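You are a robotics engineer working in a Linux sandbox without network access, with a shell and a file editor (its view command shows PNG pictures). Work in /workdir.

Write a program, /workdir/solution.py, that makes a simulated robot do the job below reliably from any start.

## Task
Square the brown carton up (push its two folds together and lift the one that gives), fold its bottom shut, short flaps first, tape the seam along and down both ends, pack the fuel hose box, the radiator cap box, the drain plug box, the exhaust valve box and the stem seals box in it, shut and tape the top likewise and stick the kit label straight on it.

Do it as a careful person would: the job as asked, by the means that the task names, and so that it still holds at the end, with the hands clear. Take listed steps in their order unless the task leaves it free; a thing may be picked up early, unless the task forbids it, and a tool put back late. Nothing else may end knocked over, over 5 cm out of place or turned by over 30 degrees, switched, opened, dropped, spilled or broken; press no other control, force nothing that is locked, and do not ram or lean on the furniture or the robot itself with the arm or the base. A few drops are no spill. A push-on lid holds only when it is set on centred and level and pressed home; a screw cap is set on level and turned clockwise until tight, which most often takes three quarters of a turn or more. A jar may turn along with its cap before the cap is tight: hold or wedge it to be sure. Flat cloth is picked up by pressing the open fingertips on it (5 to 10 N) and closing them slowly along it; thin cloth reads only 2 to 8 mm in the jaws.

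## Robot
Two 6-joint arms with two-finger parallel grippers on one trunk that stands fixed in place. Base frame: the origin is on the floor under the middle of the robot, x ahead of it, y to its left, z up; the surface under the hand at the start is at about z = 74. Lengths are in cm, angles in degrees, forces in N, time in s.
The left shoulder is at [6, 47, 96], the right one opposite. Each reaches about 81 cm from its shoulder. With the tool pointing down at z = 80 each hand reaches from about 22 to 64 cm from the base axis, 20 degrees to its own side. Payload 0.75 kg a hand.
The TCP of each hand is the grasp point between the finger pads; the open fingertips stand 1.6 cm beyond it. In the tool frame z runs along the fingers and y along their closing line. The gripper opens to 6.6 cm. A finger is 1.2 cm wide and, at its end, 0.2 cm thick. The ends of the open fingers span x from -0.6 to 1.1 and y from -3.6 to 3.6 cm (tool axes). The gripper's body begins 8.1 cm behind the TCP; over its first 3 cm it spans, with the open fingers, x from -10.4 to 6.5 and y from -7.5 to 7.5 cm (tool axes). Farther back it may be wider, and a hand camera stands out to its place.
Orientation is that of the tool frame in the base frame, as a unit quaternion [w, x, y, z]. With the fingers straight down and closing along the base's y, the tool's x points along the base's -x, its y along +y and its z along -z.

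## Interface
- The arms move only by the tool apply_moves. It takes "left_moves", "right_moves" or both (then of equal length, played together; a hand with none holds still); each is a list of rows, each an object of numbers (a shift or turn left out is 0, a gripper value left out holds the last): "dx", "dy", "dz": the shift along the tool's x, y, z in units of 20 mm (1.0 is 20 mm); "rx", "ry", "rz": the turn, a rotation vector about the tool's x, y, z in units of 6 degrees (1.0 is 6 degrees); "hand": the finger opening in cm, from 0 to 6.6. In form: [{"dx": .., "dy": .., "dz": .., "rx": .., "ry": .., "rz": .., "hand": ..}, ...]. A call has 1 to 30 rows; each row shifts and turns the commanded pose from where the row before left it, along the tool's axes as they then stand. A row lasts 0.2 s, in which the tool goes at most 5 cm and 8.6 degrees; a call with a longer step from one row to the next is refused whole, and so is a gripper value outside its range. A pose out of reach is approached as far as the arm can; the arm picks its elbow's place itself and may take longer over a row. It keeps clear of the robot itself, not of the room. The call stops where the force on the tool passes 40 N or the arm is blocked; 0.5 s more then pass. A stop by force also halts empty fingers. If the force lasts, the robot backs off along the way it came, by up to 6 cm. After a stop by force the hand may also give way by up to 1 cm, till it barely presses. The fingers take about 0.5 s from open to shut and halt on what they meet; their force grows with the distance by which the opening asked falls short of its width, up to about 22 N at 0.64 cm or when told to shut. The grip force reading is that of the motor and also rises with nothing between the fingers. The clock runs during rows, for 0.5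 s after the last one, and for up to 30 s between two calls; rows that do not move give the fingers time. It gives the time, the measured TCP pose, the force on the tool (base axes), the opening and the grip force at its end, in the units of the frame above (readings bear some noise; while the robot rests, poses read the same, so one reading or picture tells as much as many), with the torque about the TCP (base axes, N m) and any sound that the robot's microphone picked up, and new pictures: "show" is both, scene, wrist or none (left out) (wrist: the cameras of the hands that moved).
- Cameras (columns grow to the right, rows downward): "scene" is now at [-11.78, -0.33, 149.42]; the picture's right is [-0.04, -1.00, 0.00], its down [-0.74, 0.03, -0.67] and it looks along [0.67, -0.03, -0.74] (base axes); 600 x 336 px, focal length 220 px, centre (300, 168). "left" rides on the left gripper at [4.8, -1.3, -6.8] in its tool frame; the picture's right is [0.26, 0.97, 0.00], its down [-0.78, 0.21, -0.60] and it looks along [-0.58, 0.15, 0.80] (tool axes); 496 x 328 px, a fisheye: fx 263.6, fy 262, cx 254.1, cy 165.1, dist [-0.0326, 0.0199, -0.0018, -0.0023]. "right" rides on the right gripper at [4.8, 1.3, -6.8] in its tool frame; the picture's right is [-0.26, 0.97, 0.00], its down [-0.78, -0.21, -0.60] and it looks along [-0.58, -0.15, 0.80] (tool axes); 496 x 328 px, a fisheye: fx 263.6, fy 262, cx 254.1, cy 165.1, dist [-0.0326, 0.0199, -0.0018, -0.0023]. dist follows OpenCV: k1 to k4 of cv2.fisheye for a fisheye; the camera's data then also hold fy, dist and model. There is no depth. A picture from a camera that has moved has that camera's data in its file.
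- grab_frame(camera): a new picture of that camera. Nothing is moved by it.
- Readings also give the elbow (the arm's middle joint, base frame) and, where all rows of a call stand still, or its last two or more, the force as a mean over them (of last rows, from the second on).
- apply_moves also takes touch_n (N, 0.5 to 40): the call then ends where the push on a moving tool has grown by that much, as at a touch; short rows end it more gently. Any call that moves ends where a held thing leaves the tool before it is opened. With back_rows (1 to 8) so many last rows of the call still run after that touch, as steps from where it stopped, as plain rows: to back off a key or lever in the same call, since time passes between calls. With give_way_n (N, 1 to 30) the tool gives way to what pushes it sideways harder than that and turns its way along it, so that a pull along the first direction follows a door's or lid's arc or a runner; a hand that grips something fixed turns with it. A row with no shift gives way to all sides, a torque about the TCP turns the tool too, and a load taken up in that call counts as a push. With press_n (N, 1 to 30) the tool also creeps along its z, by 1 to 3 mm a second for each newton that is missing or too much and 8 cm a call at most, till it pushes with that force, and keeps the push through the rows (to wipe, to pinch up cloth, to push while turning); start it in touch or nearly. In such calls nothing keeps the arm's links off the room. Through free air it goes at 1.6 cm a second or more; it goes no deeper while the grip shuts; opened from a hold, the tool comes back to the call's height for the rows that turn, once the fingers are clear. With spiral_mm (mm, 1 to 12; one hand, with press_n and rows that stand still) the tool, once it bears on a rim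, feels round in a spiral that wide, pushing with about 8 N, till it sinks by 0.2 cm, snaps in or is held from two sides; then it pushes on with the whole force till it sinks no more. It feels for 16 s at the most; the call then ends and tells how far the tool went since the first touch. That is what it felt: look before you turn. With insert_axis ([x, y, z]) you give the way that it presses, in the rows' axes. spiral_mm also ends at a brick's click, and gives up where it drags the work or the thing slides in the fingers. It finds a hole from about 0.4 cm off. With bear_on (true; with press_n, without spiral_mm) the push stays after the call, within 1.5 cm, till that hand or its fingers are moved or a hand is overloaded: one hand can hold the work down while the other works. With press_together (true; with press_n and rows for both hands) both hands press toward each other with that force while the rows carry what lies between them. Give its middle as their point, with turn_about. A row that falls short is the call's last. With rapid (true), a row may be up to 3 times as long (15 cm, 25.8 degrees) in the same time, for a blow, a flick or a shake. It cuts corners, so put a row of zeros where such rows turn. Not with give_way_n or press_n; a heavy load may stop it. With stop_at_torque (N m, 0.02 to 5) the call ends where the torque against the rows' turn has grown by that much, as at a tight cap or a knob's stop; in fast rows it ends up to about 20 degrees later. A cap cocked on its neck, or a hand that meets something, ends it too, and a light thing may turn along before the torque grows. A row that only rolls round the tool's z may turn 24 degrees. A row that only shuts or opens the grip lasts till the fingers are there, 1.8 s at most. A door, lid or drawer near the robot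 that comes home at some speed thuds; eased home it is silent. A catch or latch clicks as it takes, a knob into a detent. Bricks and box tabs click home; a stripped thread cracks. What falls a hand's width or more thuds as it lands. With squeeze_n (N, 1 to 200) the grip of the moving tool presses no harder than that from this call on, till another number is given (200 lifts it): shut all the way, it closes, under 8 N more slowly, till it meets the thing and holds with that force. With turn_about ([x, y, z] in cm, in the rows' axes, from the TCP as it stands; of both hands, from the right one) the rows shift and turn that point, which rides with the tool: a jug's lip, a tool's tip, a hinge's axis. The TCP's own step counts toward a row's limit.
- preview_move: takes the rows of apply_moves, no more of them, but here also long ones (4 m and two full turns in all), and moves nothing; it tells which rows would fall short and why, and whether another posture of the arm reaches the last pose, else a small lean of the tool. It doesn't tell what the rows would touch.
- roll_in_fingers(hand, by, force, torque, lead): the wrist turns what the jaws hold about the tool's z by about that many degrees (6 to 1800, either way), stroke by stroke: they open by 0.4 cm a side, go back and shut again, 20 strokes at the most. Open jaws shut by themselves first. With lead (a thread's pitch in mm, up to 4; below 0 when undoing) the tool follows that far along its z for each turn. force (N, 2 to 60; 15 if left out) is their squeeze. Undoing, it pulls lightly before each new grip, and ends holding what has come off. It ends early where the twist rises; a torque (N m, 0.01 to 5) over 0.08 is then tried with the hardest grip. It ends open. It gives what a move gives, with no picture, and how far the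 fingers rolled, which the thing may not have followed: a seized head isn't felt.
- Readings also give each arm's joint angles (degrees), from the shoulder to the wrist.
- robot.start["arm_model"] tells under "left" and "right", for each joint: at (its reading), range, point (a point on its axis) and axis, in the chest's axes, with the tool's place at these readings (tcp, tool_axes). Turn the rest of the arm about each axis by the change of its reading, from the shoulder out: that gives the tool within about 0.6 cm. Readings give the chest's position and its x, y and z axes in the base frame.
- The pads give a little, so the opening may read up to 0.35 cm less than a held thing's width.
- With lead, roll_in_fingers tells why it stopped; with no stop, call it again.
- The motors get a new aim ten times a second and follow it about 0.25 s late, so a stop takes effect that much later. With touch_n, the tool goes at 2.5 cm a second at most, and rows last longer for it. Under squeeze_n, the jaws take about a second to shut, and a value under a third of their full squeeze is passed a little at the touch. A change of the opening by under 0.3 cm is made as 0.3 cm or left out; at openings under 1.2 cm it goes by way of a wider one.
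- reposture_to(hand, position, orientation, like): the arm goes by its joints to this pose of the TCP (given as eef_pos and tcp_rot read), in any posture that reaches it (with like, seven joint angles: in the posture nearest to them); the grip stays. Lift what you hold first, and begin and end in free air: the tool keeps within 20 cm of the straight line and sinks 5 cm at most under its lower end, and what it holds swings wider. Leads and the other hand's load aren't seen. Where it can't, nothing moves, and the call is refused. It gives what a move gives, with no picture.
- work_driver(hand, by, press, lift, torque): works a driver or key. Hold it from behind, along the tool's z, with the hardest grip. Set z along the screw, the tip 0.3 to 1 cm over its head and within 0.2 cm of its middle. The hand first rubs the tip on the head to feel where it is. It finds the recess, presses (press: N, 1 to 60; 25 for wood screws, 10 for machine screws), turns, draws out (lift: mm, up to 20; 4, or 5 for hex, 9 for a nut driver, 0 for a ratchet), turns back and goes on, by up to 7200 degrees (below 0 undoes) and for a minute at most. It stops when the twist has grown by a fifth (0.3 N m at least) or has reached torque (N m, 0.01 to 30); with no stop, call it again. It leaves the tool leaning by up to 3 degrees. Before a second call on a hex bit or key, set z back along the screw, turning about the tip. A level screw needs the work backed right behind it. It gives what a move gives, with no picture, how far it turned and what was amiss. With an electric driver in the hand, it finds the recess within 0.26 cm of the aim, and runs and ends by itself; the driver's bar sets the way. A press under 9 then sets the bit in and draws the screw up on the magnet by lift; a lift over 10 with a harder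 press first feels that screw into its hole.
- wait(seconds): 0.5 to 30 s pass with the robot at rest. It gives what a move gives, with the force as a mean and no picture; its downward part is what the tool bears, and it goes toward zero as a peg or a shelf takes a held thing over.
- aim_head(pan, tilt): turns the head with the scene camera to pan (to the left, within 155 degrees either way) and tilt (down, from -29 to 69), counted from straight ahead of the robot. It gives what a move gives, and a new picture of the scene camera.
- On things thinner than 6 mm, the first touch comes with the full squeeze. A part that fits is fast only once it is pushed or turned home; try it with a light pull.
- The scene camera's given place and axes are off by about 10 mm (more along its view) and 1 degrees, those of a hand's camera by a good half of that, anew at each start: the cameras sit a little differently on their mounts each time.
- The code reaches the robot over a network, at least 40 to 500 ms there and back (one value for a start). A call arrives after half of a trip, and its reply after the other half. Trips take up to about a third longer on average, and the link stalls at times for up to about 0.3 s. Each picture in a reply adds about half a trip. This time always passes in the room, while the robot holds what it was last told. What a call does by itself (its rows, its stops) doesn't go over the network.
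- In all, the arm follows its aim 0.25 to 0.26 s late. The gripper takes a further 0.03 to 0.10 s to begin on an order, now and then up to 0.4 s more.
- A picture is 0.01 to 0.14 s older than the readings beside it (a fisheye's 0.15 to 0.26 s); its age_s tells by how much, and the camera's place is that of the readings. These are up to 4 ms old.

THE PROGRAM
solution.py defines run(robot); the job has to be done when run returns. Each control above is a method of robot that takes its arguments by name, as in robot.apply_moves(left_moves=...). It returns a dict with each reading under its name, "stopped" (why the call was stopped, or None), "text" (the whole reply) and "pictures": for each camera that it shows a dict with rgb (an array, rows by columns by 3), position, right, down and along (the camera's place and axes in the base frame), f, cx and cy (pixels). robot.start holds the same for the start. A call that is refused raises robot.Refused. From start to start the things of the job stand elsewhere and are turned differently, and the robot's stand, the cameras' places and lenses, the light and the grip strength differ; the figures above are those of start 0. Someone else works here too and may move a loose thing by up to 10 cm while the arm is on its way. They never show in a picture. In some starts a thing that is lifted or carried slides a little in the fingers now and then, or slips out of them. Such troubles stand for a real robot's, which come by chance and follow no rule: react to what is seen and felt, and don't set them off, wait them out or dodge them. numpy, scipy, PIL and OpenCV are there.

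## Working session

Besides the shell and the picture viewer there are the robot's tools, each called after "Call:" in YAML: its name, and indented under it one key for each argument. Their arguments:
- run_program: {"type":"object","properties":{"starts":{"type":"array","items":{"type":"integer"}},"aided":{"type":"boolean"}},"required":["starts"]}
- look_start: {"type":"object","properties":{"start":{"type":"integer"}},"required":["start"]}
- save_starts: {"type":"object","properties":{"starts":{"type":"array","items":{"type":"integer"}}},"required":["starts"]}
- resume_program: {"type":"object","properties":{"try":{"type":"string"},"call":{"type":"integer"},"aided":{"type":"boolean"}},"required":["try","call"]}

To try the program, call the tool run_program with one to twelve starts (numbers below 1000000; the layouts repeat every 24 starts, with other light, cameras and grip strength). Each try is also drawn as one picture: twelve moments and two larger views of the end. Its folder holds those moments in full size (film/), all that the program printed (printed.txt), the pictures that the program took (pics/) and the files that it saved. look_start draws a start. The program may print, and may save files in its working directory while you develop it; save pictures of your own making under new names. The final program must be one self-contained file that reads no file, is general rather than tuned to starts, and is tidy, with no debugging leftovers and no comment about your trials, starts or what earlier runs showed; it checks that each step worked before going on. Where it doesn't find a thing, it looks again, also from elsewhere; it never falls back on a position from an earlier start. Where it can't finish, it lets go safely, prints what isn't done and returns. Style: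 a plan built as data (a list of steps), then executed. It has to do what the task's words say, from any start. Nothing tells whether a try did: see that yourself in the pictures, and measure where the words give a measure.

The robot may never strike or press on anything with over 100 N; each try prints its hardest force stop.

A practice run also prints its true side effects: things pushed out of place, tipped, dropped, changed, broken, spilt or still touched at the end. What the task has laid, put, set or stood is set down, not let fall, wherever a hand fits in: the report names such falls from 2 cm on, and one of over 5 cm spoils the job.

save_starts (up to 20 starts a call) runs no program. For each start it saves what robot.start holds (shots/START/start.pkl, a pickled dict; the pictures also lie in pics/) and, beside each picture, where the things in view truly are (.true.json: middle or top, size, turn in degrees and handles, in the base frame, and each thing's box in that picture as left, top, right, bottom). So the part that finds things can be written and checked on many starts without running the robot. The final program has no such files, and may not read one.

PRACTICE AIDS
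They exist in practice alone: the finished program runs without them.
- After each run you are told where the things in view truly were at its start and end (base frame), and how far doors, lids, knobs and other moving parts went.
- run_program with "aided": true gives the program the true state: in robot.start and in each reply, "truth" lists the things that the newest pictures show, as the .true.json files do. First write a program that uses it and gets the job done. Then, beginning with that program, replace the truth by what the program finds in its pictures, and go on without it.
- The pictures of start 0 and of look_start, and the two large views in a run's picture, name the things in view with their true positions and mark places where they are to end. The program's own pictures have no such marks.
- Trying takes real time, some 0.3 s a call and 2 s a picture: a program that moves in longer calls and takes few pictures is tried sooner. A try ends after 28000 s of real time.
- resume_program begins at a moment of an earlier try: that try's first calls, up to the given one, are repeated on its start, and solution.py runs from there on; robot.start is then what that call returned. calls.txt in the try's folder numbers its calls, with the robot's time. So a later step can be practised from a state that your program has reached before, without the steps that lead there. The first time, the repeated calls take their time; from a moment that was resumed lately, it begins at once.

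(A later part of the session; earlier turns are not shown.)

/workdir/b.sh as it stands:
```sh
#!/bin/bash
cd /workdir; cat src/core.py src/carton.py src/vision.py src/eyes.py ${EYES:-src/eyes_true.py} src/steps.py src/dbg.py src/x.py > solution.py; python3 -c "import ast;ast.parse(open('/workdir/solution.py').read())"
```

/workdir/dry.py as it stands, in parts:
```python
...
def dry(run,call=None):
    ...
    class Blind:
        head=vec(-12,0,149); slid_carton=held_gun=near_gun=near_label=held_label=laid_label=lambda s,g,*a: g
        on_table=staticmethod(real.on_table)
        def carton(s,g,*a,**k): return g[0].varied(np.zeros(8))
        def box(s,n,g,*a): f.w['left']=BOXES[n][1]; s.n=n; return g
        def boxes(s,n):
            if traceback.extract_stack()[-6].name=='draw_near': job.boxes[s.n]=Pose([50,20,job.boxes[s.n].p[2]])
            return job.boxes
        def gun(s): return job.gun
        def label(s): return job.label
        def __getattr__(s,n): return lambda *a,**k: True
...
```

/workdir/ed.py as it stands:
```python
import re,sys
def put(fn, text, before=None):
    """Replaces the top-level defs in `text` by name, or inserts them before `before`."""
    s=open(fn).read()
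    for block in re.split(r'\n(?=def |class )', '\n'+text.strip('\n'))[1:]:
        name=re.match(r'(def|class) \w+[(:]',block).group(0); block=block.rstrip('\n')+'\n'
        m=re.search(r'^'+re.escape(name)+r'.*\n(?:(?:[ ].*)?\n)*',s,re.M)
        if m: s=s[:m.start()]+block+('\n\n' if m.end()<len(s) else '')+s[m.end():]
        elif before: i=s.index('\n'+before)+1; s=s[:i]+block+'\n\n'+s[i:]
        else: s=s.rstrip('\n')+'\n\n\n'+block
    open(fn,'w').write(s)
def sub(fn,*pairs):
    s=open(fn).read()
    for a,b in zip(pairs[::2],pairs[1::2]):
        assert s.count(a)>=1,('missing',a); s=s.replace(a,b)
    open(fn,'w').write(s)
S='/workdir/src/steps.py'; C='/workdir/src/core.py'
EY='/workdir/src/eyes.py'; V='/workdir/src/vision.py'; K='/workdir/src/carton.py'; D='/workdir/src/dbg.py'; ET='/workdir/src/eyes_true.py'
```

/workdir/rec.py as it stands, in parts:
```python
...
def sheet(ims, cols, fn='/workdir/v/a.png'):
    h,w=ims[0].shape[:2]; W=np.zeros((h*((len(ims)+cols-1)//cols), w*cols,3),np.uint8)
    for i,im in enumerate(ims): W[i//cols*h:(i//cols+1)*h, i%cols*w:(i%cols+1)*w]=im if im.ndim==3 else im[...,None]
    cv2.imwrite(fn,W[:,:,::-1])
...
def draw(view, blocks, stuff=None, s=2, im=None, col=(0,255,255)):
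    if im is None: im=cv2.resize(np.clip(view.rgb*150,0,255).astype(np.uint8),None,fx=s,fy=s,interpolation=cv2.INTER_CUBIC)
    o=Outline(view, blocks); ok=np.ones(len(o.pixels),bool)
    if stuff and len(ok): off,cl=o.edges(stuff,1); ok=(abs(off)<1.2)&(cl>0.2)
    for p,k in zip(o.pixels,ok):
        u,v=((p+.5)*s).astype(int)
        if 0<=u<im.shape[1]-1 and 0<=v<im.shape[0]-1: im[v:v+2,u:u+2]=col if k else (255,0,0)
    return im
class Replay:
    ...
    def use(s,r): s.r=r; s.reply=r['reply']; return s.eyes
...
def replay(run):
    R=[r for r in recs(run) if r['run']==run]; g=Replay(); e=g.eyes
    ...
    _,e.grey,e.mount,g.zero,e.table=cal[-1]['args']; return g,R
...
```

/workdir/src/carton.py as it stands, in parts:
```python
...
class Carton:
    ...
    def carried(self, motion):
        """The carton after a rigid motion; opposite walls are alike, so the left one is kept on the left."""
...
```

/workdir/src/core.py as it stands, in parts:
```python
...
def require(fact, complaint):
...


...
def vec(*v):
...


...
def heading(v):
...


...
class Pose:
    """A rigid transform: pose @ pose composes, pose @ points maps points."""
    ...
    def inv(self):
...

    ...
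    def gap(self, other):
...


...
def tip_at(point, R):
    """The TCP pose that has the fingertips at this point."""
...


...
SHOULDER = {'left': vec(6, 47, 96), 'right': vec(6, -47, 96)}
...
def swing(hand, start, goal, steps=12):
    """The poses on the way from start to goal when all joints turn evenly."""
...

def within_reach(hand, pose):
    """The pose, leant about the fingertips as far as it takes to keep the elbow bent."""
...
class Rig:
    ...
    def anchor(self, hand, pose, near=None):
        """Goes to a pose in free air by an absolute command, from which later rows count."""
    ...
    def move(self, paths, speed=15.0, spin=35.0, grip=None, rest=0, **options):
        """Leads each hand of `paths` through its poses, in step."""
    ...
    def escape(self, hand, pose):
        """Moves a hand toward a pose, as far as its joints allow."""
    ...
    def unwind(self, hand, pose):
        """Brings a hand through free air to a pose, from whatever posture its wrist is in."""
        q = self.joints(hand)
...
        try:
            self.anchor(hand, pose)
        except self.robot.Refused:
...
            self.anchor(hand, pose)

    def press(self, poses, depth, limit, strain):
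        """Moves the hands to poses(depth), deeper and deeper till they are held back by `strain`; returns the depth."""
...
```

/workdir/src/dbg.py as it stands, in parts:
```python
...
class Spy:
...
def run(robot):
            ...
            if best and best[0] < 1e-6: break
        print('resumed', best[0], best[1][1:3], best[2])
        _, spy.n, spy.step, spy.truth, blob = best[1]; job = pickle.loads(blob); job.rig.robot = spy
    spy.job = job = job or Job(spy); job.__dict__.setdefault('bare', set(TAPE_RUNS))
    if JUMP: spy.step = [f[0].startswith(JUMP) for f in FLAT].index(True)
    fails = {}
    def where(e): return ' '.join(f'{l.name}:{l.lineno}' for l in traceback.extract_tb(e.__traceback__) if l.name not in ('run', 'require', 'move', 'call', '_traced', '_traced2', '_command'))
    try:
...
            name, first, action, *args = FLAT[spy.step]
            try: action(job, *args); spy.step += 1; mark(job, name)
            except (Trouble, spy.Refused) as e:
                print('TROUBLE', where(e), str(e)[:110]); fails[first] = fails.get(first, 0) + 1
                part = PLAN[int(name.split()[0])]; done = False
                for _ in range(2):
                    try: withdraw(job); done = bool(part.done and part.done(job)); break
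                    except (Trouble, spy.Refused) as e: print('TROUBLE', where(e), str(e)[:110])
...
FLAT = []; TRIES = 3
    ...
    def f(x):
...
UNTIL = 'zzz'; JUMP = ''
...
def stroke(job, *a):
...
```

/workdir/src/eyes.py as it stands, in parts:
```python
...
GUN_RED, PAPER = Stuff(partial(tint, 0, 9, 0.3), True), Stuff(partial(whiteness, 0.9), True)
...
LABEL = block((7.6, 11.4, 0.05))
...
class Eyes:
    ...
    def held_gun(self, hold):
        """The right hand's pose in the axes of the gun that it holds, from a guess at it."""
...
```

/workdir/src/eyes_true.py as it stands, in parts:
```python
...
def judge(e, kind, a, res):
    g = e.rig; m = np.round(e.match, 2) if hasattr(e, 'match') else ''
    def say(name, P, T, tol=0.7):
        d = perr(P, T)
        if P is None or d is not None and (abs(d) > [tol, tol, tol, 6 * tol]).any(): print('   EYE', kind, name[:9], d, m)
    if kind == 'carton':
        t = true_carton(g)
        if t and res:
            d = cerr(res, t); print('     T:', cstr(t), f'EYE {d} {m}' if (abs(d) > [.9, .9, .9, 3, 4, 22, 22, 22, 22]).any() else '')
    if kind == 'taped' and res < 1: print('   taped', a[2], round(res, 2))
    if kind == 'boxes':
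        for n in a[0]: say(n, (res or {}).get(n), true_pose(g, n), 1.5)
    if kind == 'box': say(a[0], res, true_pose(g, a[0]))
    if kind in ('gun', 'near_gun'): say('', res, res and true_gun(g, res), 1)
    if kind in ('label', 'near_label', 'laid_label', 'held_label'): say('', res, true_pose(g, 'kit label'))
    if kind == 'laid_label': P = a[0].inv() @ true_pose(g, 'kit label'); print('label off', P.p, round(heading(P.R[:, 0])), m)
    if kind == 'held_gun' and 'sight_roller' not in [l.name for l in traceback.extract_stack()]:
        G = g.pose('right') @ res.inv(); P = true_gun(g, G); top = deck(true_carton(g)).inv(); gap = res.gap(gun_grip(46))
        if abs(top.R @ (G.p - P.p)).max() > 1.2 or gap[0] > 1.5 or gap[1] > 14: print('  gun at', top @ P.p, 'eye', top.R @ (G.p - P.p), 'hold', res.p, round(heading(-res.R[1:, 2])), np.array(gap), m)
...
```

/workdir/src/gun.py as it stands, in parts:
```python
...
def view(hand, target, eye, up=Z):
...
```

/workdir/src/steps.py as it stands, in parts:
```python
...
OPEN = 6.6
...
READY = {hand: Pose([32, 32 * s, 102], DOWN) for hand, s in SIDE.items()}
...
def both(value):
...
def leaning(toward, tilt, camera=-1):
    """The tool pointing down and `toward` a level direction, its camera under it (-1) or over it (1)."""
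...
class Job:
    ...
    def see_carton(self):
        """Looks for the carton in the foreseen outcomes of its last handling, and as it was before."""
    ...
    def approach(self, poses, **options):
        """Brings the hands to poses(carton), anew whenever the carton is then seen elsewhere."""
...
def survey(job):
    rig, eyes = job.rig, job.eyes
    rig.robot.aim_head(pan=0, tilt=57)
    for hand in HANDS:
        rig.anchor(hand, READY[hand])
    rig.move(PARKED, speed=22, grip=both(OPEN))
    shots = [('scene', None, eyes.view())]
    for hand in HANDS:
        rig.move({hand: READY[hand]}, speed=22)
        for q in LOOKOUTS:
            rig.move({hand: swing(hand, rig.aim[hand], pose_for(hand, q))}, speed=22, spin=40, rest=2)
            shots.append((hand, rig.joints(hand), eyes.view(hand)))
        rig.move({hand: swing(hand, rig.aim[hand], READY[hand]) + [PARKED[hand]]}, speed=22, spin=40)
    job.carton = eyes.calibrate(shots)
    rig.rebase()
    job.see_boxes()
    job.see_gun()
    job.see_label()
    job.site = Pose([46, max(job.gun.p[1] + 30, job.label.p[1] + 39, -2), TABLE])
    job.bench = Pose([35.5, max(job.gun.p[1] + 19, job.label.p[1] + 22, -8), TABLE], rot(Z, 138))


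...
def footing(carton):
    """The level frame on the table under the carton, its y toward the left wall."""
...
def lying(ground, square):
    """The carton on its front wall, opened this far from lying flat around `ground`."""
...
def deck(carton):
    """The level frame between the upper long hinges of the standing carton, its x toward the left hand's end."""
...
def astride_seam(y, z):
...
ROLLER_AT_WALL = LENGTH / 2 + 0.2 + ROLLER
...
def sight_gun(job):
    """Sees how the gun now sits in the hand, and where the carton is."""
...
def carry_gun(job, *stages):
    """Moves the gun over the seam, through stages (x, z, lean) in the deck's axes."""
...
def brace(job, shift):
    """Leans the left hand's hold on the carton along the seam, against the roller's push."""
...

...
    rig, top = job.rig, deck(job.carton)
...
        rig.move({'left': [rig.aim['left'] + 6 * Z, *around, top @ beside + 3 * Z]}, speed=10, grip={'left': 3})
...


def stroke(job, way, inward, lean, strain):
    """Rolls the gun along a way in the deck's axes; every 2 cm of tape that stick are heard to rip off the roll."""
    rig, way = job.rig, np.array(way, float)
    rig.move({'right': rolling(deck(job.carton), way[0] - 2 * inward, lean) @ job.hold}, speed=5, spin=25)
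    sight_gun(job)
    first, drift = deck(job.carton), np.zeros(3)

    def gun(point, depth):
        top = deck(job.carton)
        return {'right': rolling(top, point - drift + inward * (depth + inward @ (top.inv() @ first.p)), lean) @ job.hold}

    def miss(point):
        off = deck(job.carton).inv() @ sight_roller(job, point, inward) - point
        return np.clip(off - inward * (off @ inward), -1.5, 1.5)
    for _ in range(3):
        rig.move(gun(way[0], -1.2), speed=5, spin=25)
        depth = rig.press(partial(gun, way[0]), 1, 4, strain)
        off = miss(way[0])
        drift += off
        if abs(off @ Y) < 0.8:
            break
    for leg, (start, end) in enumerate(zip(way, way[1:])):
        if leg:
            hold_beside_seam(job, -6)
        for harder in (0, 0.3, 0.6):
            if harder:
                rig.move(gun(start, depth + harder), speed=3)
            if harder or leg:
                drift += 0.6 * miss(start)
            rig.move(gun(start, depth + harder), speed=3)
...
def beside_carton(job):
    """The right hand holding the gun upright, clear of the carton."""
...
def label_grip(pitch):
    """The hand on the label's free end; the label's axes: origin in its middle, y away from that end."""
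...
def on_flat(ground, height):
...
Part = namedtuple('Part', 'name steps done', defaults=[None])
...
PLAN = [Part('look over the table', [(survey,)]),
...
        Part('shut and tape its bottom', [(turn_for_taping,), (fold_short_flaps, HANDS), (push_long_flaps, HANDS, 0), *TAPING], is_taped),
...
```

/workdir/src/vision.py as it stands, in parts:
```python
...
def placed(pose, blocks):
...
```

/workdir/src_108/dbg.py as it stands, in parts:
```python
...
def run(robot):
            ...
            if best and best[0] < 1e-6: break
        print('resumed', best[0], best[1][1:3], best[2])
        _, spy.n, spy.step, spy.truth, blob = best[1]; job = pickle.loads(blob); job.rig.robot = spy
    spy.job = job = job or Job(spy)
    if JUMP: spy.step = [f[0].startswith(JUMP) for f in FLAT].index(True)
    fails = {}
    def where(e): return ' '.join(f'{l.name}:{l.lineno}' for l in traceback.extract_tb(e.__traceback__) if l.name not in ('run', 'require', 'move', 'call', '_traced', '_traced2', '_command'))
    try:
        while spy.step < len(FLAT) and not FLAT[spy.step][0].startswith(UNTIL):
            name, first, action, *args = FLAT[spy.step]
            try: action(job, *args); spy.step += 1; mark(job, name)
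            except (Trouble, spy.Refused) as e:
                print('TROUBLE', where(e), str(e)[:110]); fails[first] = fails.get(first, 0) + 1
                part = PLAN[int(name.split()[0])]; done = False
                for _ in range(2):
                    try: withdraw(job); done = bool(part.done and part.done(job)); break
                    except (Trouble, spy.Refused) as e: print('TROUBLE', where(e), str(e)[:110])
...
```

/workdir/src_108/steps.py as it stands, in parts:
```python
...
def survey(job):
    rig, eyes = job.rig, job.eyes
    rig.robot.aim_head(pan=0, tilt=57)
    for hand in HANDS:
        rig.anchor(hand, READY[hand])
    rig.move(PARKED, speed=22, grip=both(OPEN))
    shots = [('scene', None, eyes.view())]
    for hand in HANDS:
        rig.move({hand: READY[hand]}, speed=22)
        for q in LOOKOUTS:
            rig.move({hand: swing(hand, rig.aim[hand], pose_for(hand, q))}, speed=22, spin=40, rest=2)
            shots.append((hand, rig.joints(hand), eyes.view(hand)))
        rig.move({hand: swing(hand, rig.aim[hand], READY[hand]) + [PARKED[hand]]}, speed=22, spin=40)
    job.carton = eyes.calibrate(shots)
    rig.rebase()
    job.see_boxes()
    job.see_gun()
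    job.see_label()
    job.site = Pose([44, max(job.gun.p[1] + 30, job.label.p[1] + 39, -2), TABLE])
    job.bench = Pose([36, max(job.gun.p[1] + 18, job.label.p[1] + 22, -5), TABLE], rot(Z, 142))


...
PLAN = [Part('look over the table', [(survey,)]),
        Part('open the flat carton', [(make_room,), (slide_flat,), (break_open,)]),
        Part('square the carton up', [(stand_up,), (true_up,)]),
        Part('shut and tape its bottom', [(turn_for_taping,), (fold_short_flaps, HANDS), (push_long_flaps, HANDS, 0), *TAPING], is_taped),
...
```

View /workdir/v/a.png

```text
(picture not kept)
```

```bash
cd /workdir && cat > e.py <<'E'
from ed import *
put(S,'''
def hold_beside_seam(job, y=-6, tilt=45):
    """Moves the left hand off the seam, to hold the carton by one flap; held upright, its pads grip the card."""
    rig, top = job.rig, deck(job.carton)
    beside = tip_at([0, y, 0], leaning(Y, tilt))
    turn = rig.aim['left'].gap(top @ beside)[1]
    if turn > 15:
        around = [top @ astride_seam(-9, 4), top @ (beside + vec(3, -5, 4))] if turn > 45 else []
        rig.move({'left': [rig.aim['left'] + 6 * Z, *around, top @ beside + 3 * Z]}, speed=10, grip={'left': 3})
        rig.press(lambda depth: {'left': top @ beside + -depth * Z}, 1, 3.5, 2.6)


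def tape_near_end(job):
    if 'near end' in job.bare:
        hold_beside_seam(job)
        carry_gun(job, (14.5, 4, 15), (15, 3, 55))
        hold_beside_seam(job, -3.5, 20)
        sight_gun(job)
        brace(job, 1.5)
        stroke(job, [(ROLLER_AT_WALL, 0, z) for z in (-0.5, -4.7)], -X, 55, 1)
        brace(job, -1.5)
        carry_gun(job, (18, -3, 35), (24, 1, 20), (22, 10, 0))


def tear_tape_off(job):
    rig, clear = job.rig, beside_carton(job)
    above = rig.aim['right'] + max(0, clear.p[2] - 3 - rig.aim['right'].p[2]) * Z
    rig.move({'right': [above, above + 7 * deck(job.carton).R[:, 1], clear]})
    job.hold = job.eyes.held_gun(job.hold)
    rig.move({'left': [rig.aim['left'] + 6 * Z, READY['left']]})


def slide_flat(job):
    rig = job.rig
    for slack in (1.5, 1.5, 2, 3, None):
        here = footing(job.see_carton())
        require(slack, 'the flat carton does not slide')
        if job.carton.stands or (np.abs(here.p - job.site.p) < (slack, 4, 1)).all() and here.gap(job.site)[1] < 6 * slack:
            return
        here = footing(job.approach(lambda carton: on_flat(footing(carton), 11), grip=both(OPEN)))
        depth = rig.press(lambda depth: on_flat(here, -depth), 0.5, 2.5, 0.7)
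        job.outcomes = [job.carton.carried(job.site @ here.inv()), lying(job.site, 8)]
        rig.move(on_flat(job.site, -depth), speed=6, spin=15)
        rig.move(on_flat(job.site, 12))
''')
sub(S,"job.site = Pose([44,","job.site = Pose([46,",
"""        Part('open the flat carton', [(make_room,), (slide_flat,), (break_open,)]),
        Part('square the carton up', [(stand_up,), (true_up,)]),""","""        Part('make room for the carton', [(make_room,)]),
        Part('square the carton up', [(slide_flat,), (break_open,), (stand_up,), (true_up,)]),""")
sub(C,"""        if q[4] < 10 or abs(q[[3, 5]]).max() > 160:
            self.anchor(hand, pose)
        else:
            self.move({hand: swing(hand, self.aim[hand], pose)}, spin=25)
""","""        if q[4] > 10 and abs(q[[3, 5]]).max() < 160:
            return self.move({hand: swing(hand, self.aim[hand], pose)}, spin=25)
        try:
            self.anchor(hand, pose)
        except self.robot.Refused:
            self.escape(hand, self.aim[hand] + vec(8, 20 * np.sign(SHOULDER[hand][1]), 4))
            self.anchor(hand, pose)
""")
sub(D,"while spy.step < len(FLAT) and not FLAT[spy.step][0].startswith(UNTIL):","while spy.step < len(FLAT) and not any(f[0].startswith(UNTIL) for f in FLAT[:spy.step + 1]):")
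open('src/x.py','w').write('\n')
E
python3 e.py && ./b.sh && H=138 ./dry.py 107_start7;  H=147 ./dry.py 108_start5; sed 's/  */ /g; s/\[ /[/g' runs/109_start7/printed.txt | awk '/10 check_tape/,0' | cut -c1-200 | grep -v "T:" | head -20
cat > tl.py <<'E'
from rec import *
ims=[]
for run in sys.argv[1:]:
  g,R=replay(run)
  for r in R:
    if r['kind']=='near_label':
        e=g.use(r); v=e.view('right'); t=r['truth']['kit label']; P=r['res']; print(run,r['n'],P.p,heading(P.R[:,0]).round(),t['centre'],t['yaw'],t.get('tilt'),t.get('size'), [ (within_reach('right',P@(label_grip(36)+vec(0,b,1.2))).gap(P@(label_grip(36)+vec(0,b,1.2)))[1]).round() for b in (-4,-.5)])
        ims.append(draw(v,placed(P,LABEL),PAPER,s=1)[::-1,::-1].copy())
sheet(ims,3)
E
python3 tl.py 109_start7 109_start2
```

```text
dry ok 107_start7 983
11 lay_label 4 left lay_label:1560 [53.0, 66.0, 32.0, 38.0, 67.0, -81.0]
dry ok 108_start5 974
@592 t1223 10 check_tape
@601 t1242 11 take_label
 EYE laid_label None 0.03
label off [-0.5 40.4 7. ] 7 0.03
TROUBLE lay_label:1542 the label is not in the hand
TROUBLE withdraw:1665 unwind:311 anchor:251 _answer:54 it found no way there; nothing moved
@619 t1281 withdrawn
@628 t1300 11 take_label
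 EYE laid_label None 0.03
label off [-0.5 40.4 7. ] 7 0.03
TROUBLE lay_label:1542 the label is not in the hand
@640 t1327 withdrawn
@649 t1346 11 take_label
label off [0.4 0.8 0.2] -2 0.76
label off [0. 0.5 0.1] 2 0.74
@664 t1385 11 lay_label
label off [0.1 -0.3 -0.3] 2 0.99
 press_label:1570 r e [0.1 0.1 1.4] F [-3 -7 29] w3.7 
label off [0. -0.3 -0.3] 2 0.99
@681 t1407 12 press_label
109_start7 597 [ 66.6 -34.8  81.5] -119.0 [66.3, -35.4, 81.5] -119.0 0 [7.6, 11.4, 0.0] [np.float64(0.0), np.float64(0.0)]
109_start7 624 [ 66.6 -34.8  81.5] -119.0 [66.3, -35.4, 81.5] -119.0 0 [7.6, 11.4, 0.0] [np.float64(0.0), np.float64(0.0)]
109_start7 645 [ 66.6 -34.8  81.5] -119.0 [66.3, -35.4, 81.5] -119.0 0 [7.6, 11.4, 0.0] [np.float64(0.0), np.float64(0.0)]
109_start2 575 [ 58.4 -45.8  81.5] -90.0 [58.5, -45.5, 81.5] -90.0 0 [7.6, 11.4, 0.0] [np.float64(0.0), np.float64(0.0)]
```

View /workdir/v/a.png

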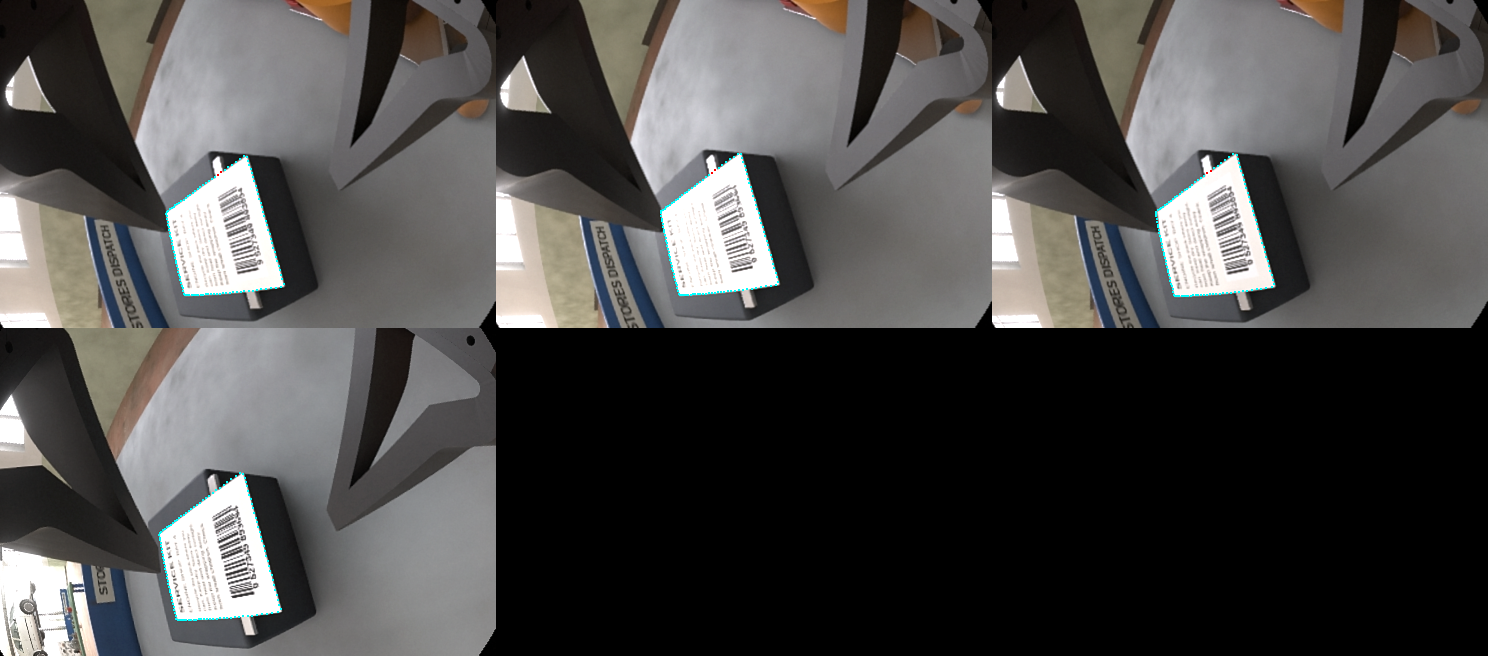

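```bash
cd /workdir && ls && wc -l src/*.py && ls runs | tail -8 && cat b.sh
```

```text
at.py
b.sh
design.py
dry.py
e.py
ed.py
film.sh
ik1.py
last.sh
lay.py
lay2.py
mont.py
old
pic.sh
pics
rec.py
runs
shots
show.sh
sid.py
sid2.py
solution.py
src
src_108
start0
sum.sh
t.py
t1.py
t2.py
t3.py
tb.py
tc.py
tcal.py
tf.py
tg.py
tg2.py
tg3.py
tg4.py
tg5.py
tg6.py
tg7.py
tg8.py
th.py
tk.py
tl.py
tn.py
tools.py
tt.py
v
zoom.py
    78 src/carton.py
   337 src/core.py
   179 src/dbg.py
     8 src/e1.py
    28 src/e2.py
    81 src/explore_base.py
   179 src/eyes.py
    52 src/eyes_true.py
    55 src/gun.py
   876 src/steps.py
   194 src/vision.py
     1 src/x.py
  2068 total
108_start3
108_start4
108_start5
108_start7
109_start2
109_start5
109_start7
110_start2
#!/bin/bash
cd /workdir; cat src/core.py src/carton.py src/vision.py src/eyes.py ${EYES:-src/eyes_true.py} src/steps.py src/dbg.py src/x.py > solution.py; python3 -c "import ast;ast.parse(open('/workdir/solution.py').read())"
```

```bash
cd /workdir && grep -n "^def \|^class \|^[A-Z_]* = " src/steps.py | cut -c1-150
```

```text
5:BOXES = {'fuel hose box': (10, 4.5, 4), 'radiator cap box': (6.2, 5.5, 4), 'drain plug box': (9, 4.8, 2.6),
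7:PACKING = {'drain plug box': (7.3, 0, 12), 'exhaust valve box': (-3.4, 0, -3), 'fuel hose box': (1.5, 0, 0),
9:SIDE = {'left': 1, 'right': -1}
10:OPEN = 6.6
11:PARKED = {hand: Pose([22, 64 * s, 102], rot(Z, 30 * s) @ DOWN) for hand, s in SIDE.items()}
12:READY = {hand: Pose([32, 32 * s, 102], DOWN) for hand, s in SIDE.items()}
13:GAZES = [(0, 57), (20, 62), (-20, 52)]
14:LOOKOUTS = [(75, 40, 65, -30, 85, -5), (25, 25, 80, 30, 75, -90), (35, -5, 130, 25, 25, -100),
18:def both(value):
22:def leaning(toward, tilt, camera=-1):
27:class Job:
75:def survey(job):
97:def level(pose):
101:def footing(carton):
106:def outside(points, pose, size):
112:def rim(name):
118:FINGERS = np.array([(x * (0.85 + 0.36 * up), y * (3.6 + 0.45 * up), TIP - up)
122:def box_grip(job, name):
138:def take_box(job, name):
160:def set_box_down(job, at):
168:def hover(job, name, pose):
180:def draw_near(job, name):
199:def stretch(pose):
203:def free_spot(job, name, grip, border):
218:def make_room(job):
234:def slide_flat(job):
248:def lying(ground, square):
253:def break_open(job):
280:def flap_grips(top, angle, skew=0.0):
290:def through(stages):
294:def stand_up(job):
314:def true_up(job):
328:OUTWARD = {('left', 'short'): X, ('right', 'short'): -X, ('left', 'long'): -Y, ('right', 'long'): Y}
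331:def deck(carton):
336:def on_flap(hand, kind, angle, radius, off=0.5):
343:def folding_short(hand, angle, off=0.3):
350:def fold_short_flaps(job, creasing):
368:def take_short_flaps(job):
382:def let_go_of_flaps(rig):
387:def turn_for_taping(job):
401:def folding_long(hand, angle, off=0.5):
406:def astride_seam(y, z):
410:def holding_short(inside, z):
416:ROLLER = 1.4
417:ROLLER_AT_WALL = LENGTH / 2 + 0.2 + ROLLER
418:TAPE_RUNS = {'far end': (-17.4, -13), 'seam': (-11.5, 11.5), 'near end': (13.2, 17.6)}
421:def gun_grip(pitch):
426:def rolling(top, point, lean):
431:def take_gun(job):
452:def sight_gun(job):
461:def carry_gun(job, *stages):
466:def brace(job, shift):
471:def hold_beside_seam(job, y=-6, tilt=45):
482:def stroke(job, way, inward, lean, strain):
520:def sight_roller(job, point, inward):
529:def tape_far_end(job):
539:def tape_along_seam(job):
544:def tape_near_end(job):
556:def beside_carton(job):
561:def tear_tape_off(job):
569:def lay_gun_down(job):
581:def is_taped(job):
593:def check_tape(job):
597:REST_HEIGHTS = (13.62, 8.85, 5.2)
598:ROLL_GRIPS = (tip_at([12.2, -5.4, -14.4], leaning(Y, 65)), tip_at([12.2, -10, -6], leaning(Y, 72)))
601:def quarters(carton):
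606:def roll_over(job, quarter):
635:def spreading(hand, kind, angle, off):
642:def spread_flaps(job, kind):
657:def pack(job, name):
682:LABEL_SPOT = Pose([0, 4.4, 0], rot(Z, 90))
685:def label_grip(pitch):
690:def take_label(job):
704:def lay_label(job):
728:def see_laid_label(job):
734:def press_label(job):
746:def look_for_boxes(job):
753:def on_flat(ground, height):
757:def at_folds(ground, tilt, angle, push):
765:def on_back_flap(hinge, rise, pitch):
769:def back_hinge(carton):
773:def holds_card(rig, hand):
777:def push_long_flaps(job, hands, x):
790:def fold_long_top_flaps(job):
802:def hold_seam(job):
811:def holds_gun(rig):
815:def withdraw(job):
841:TAPING = [(hold_seam,), (take_gun,), (tape_far_end,), (tape_along_seam,), (tape_near_end,), (tear_tape_off,), (lay_gun_down,), (check_tape,)]
842:PLAN = [Part('look over the table', [(survey,)]),
851:ATTEMPTS = 5
854:def carry_out(job, part):
871:def run(robot):
```

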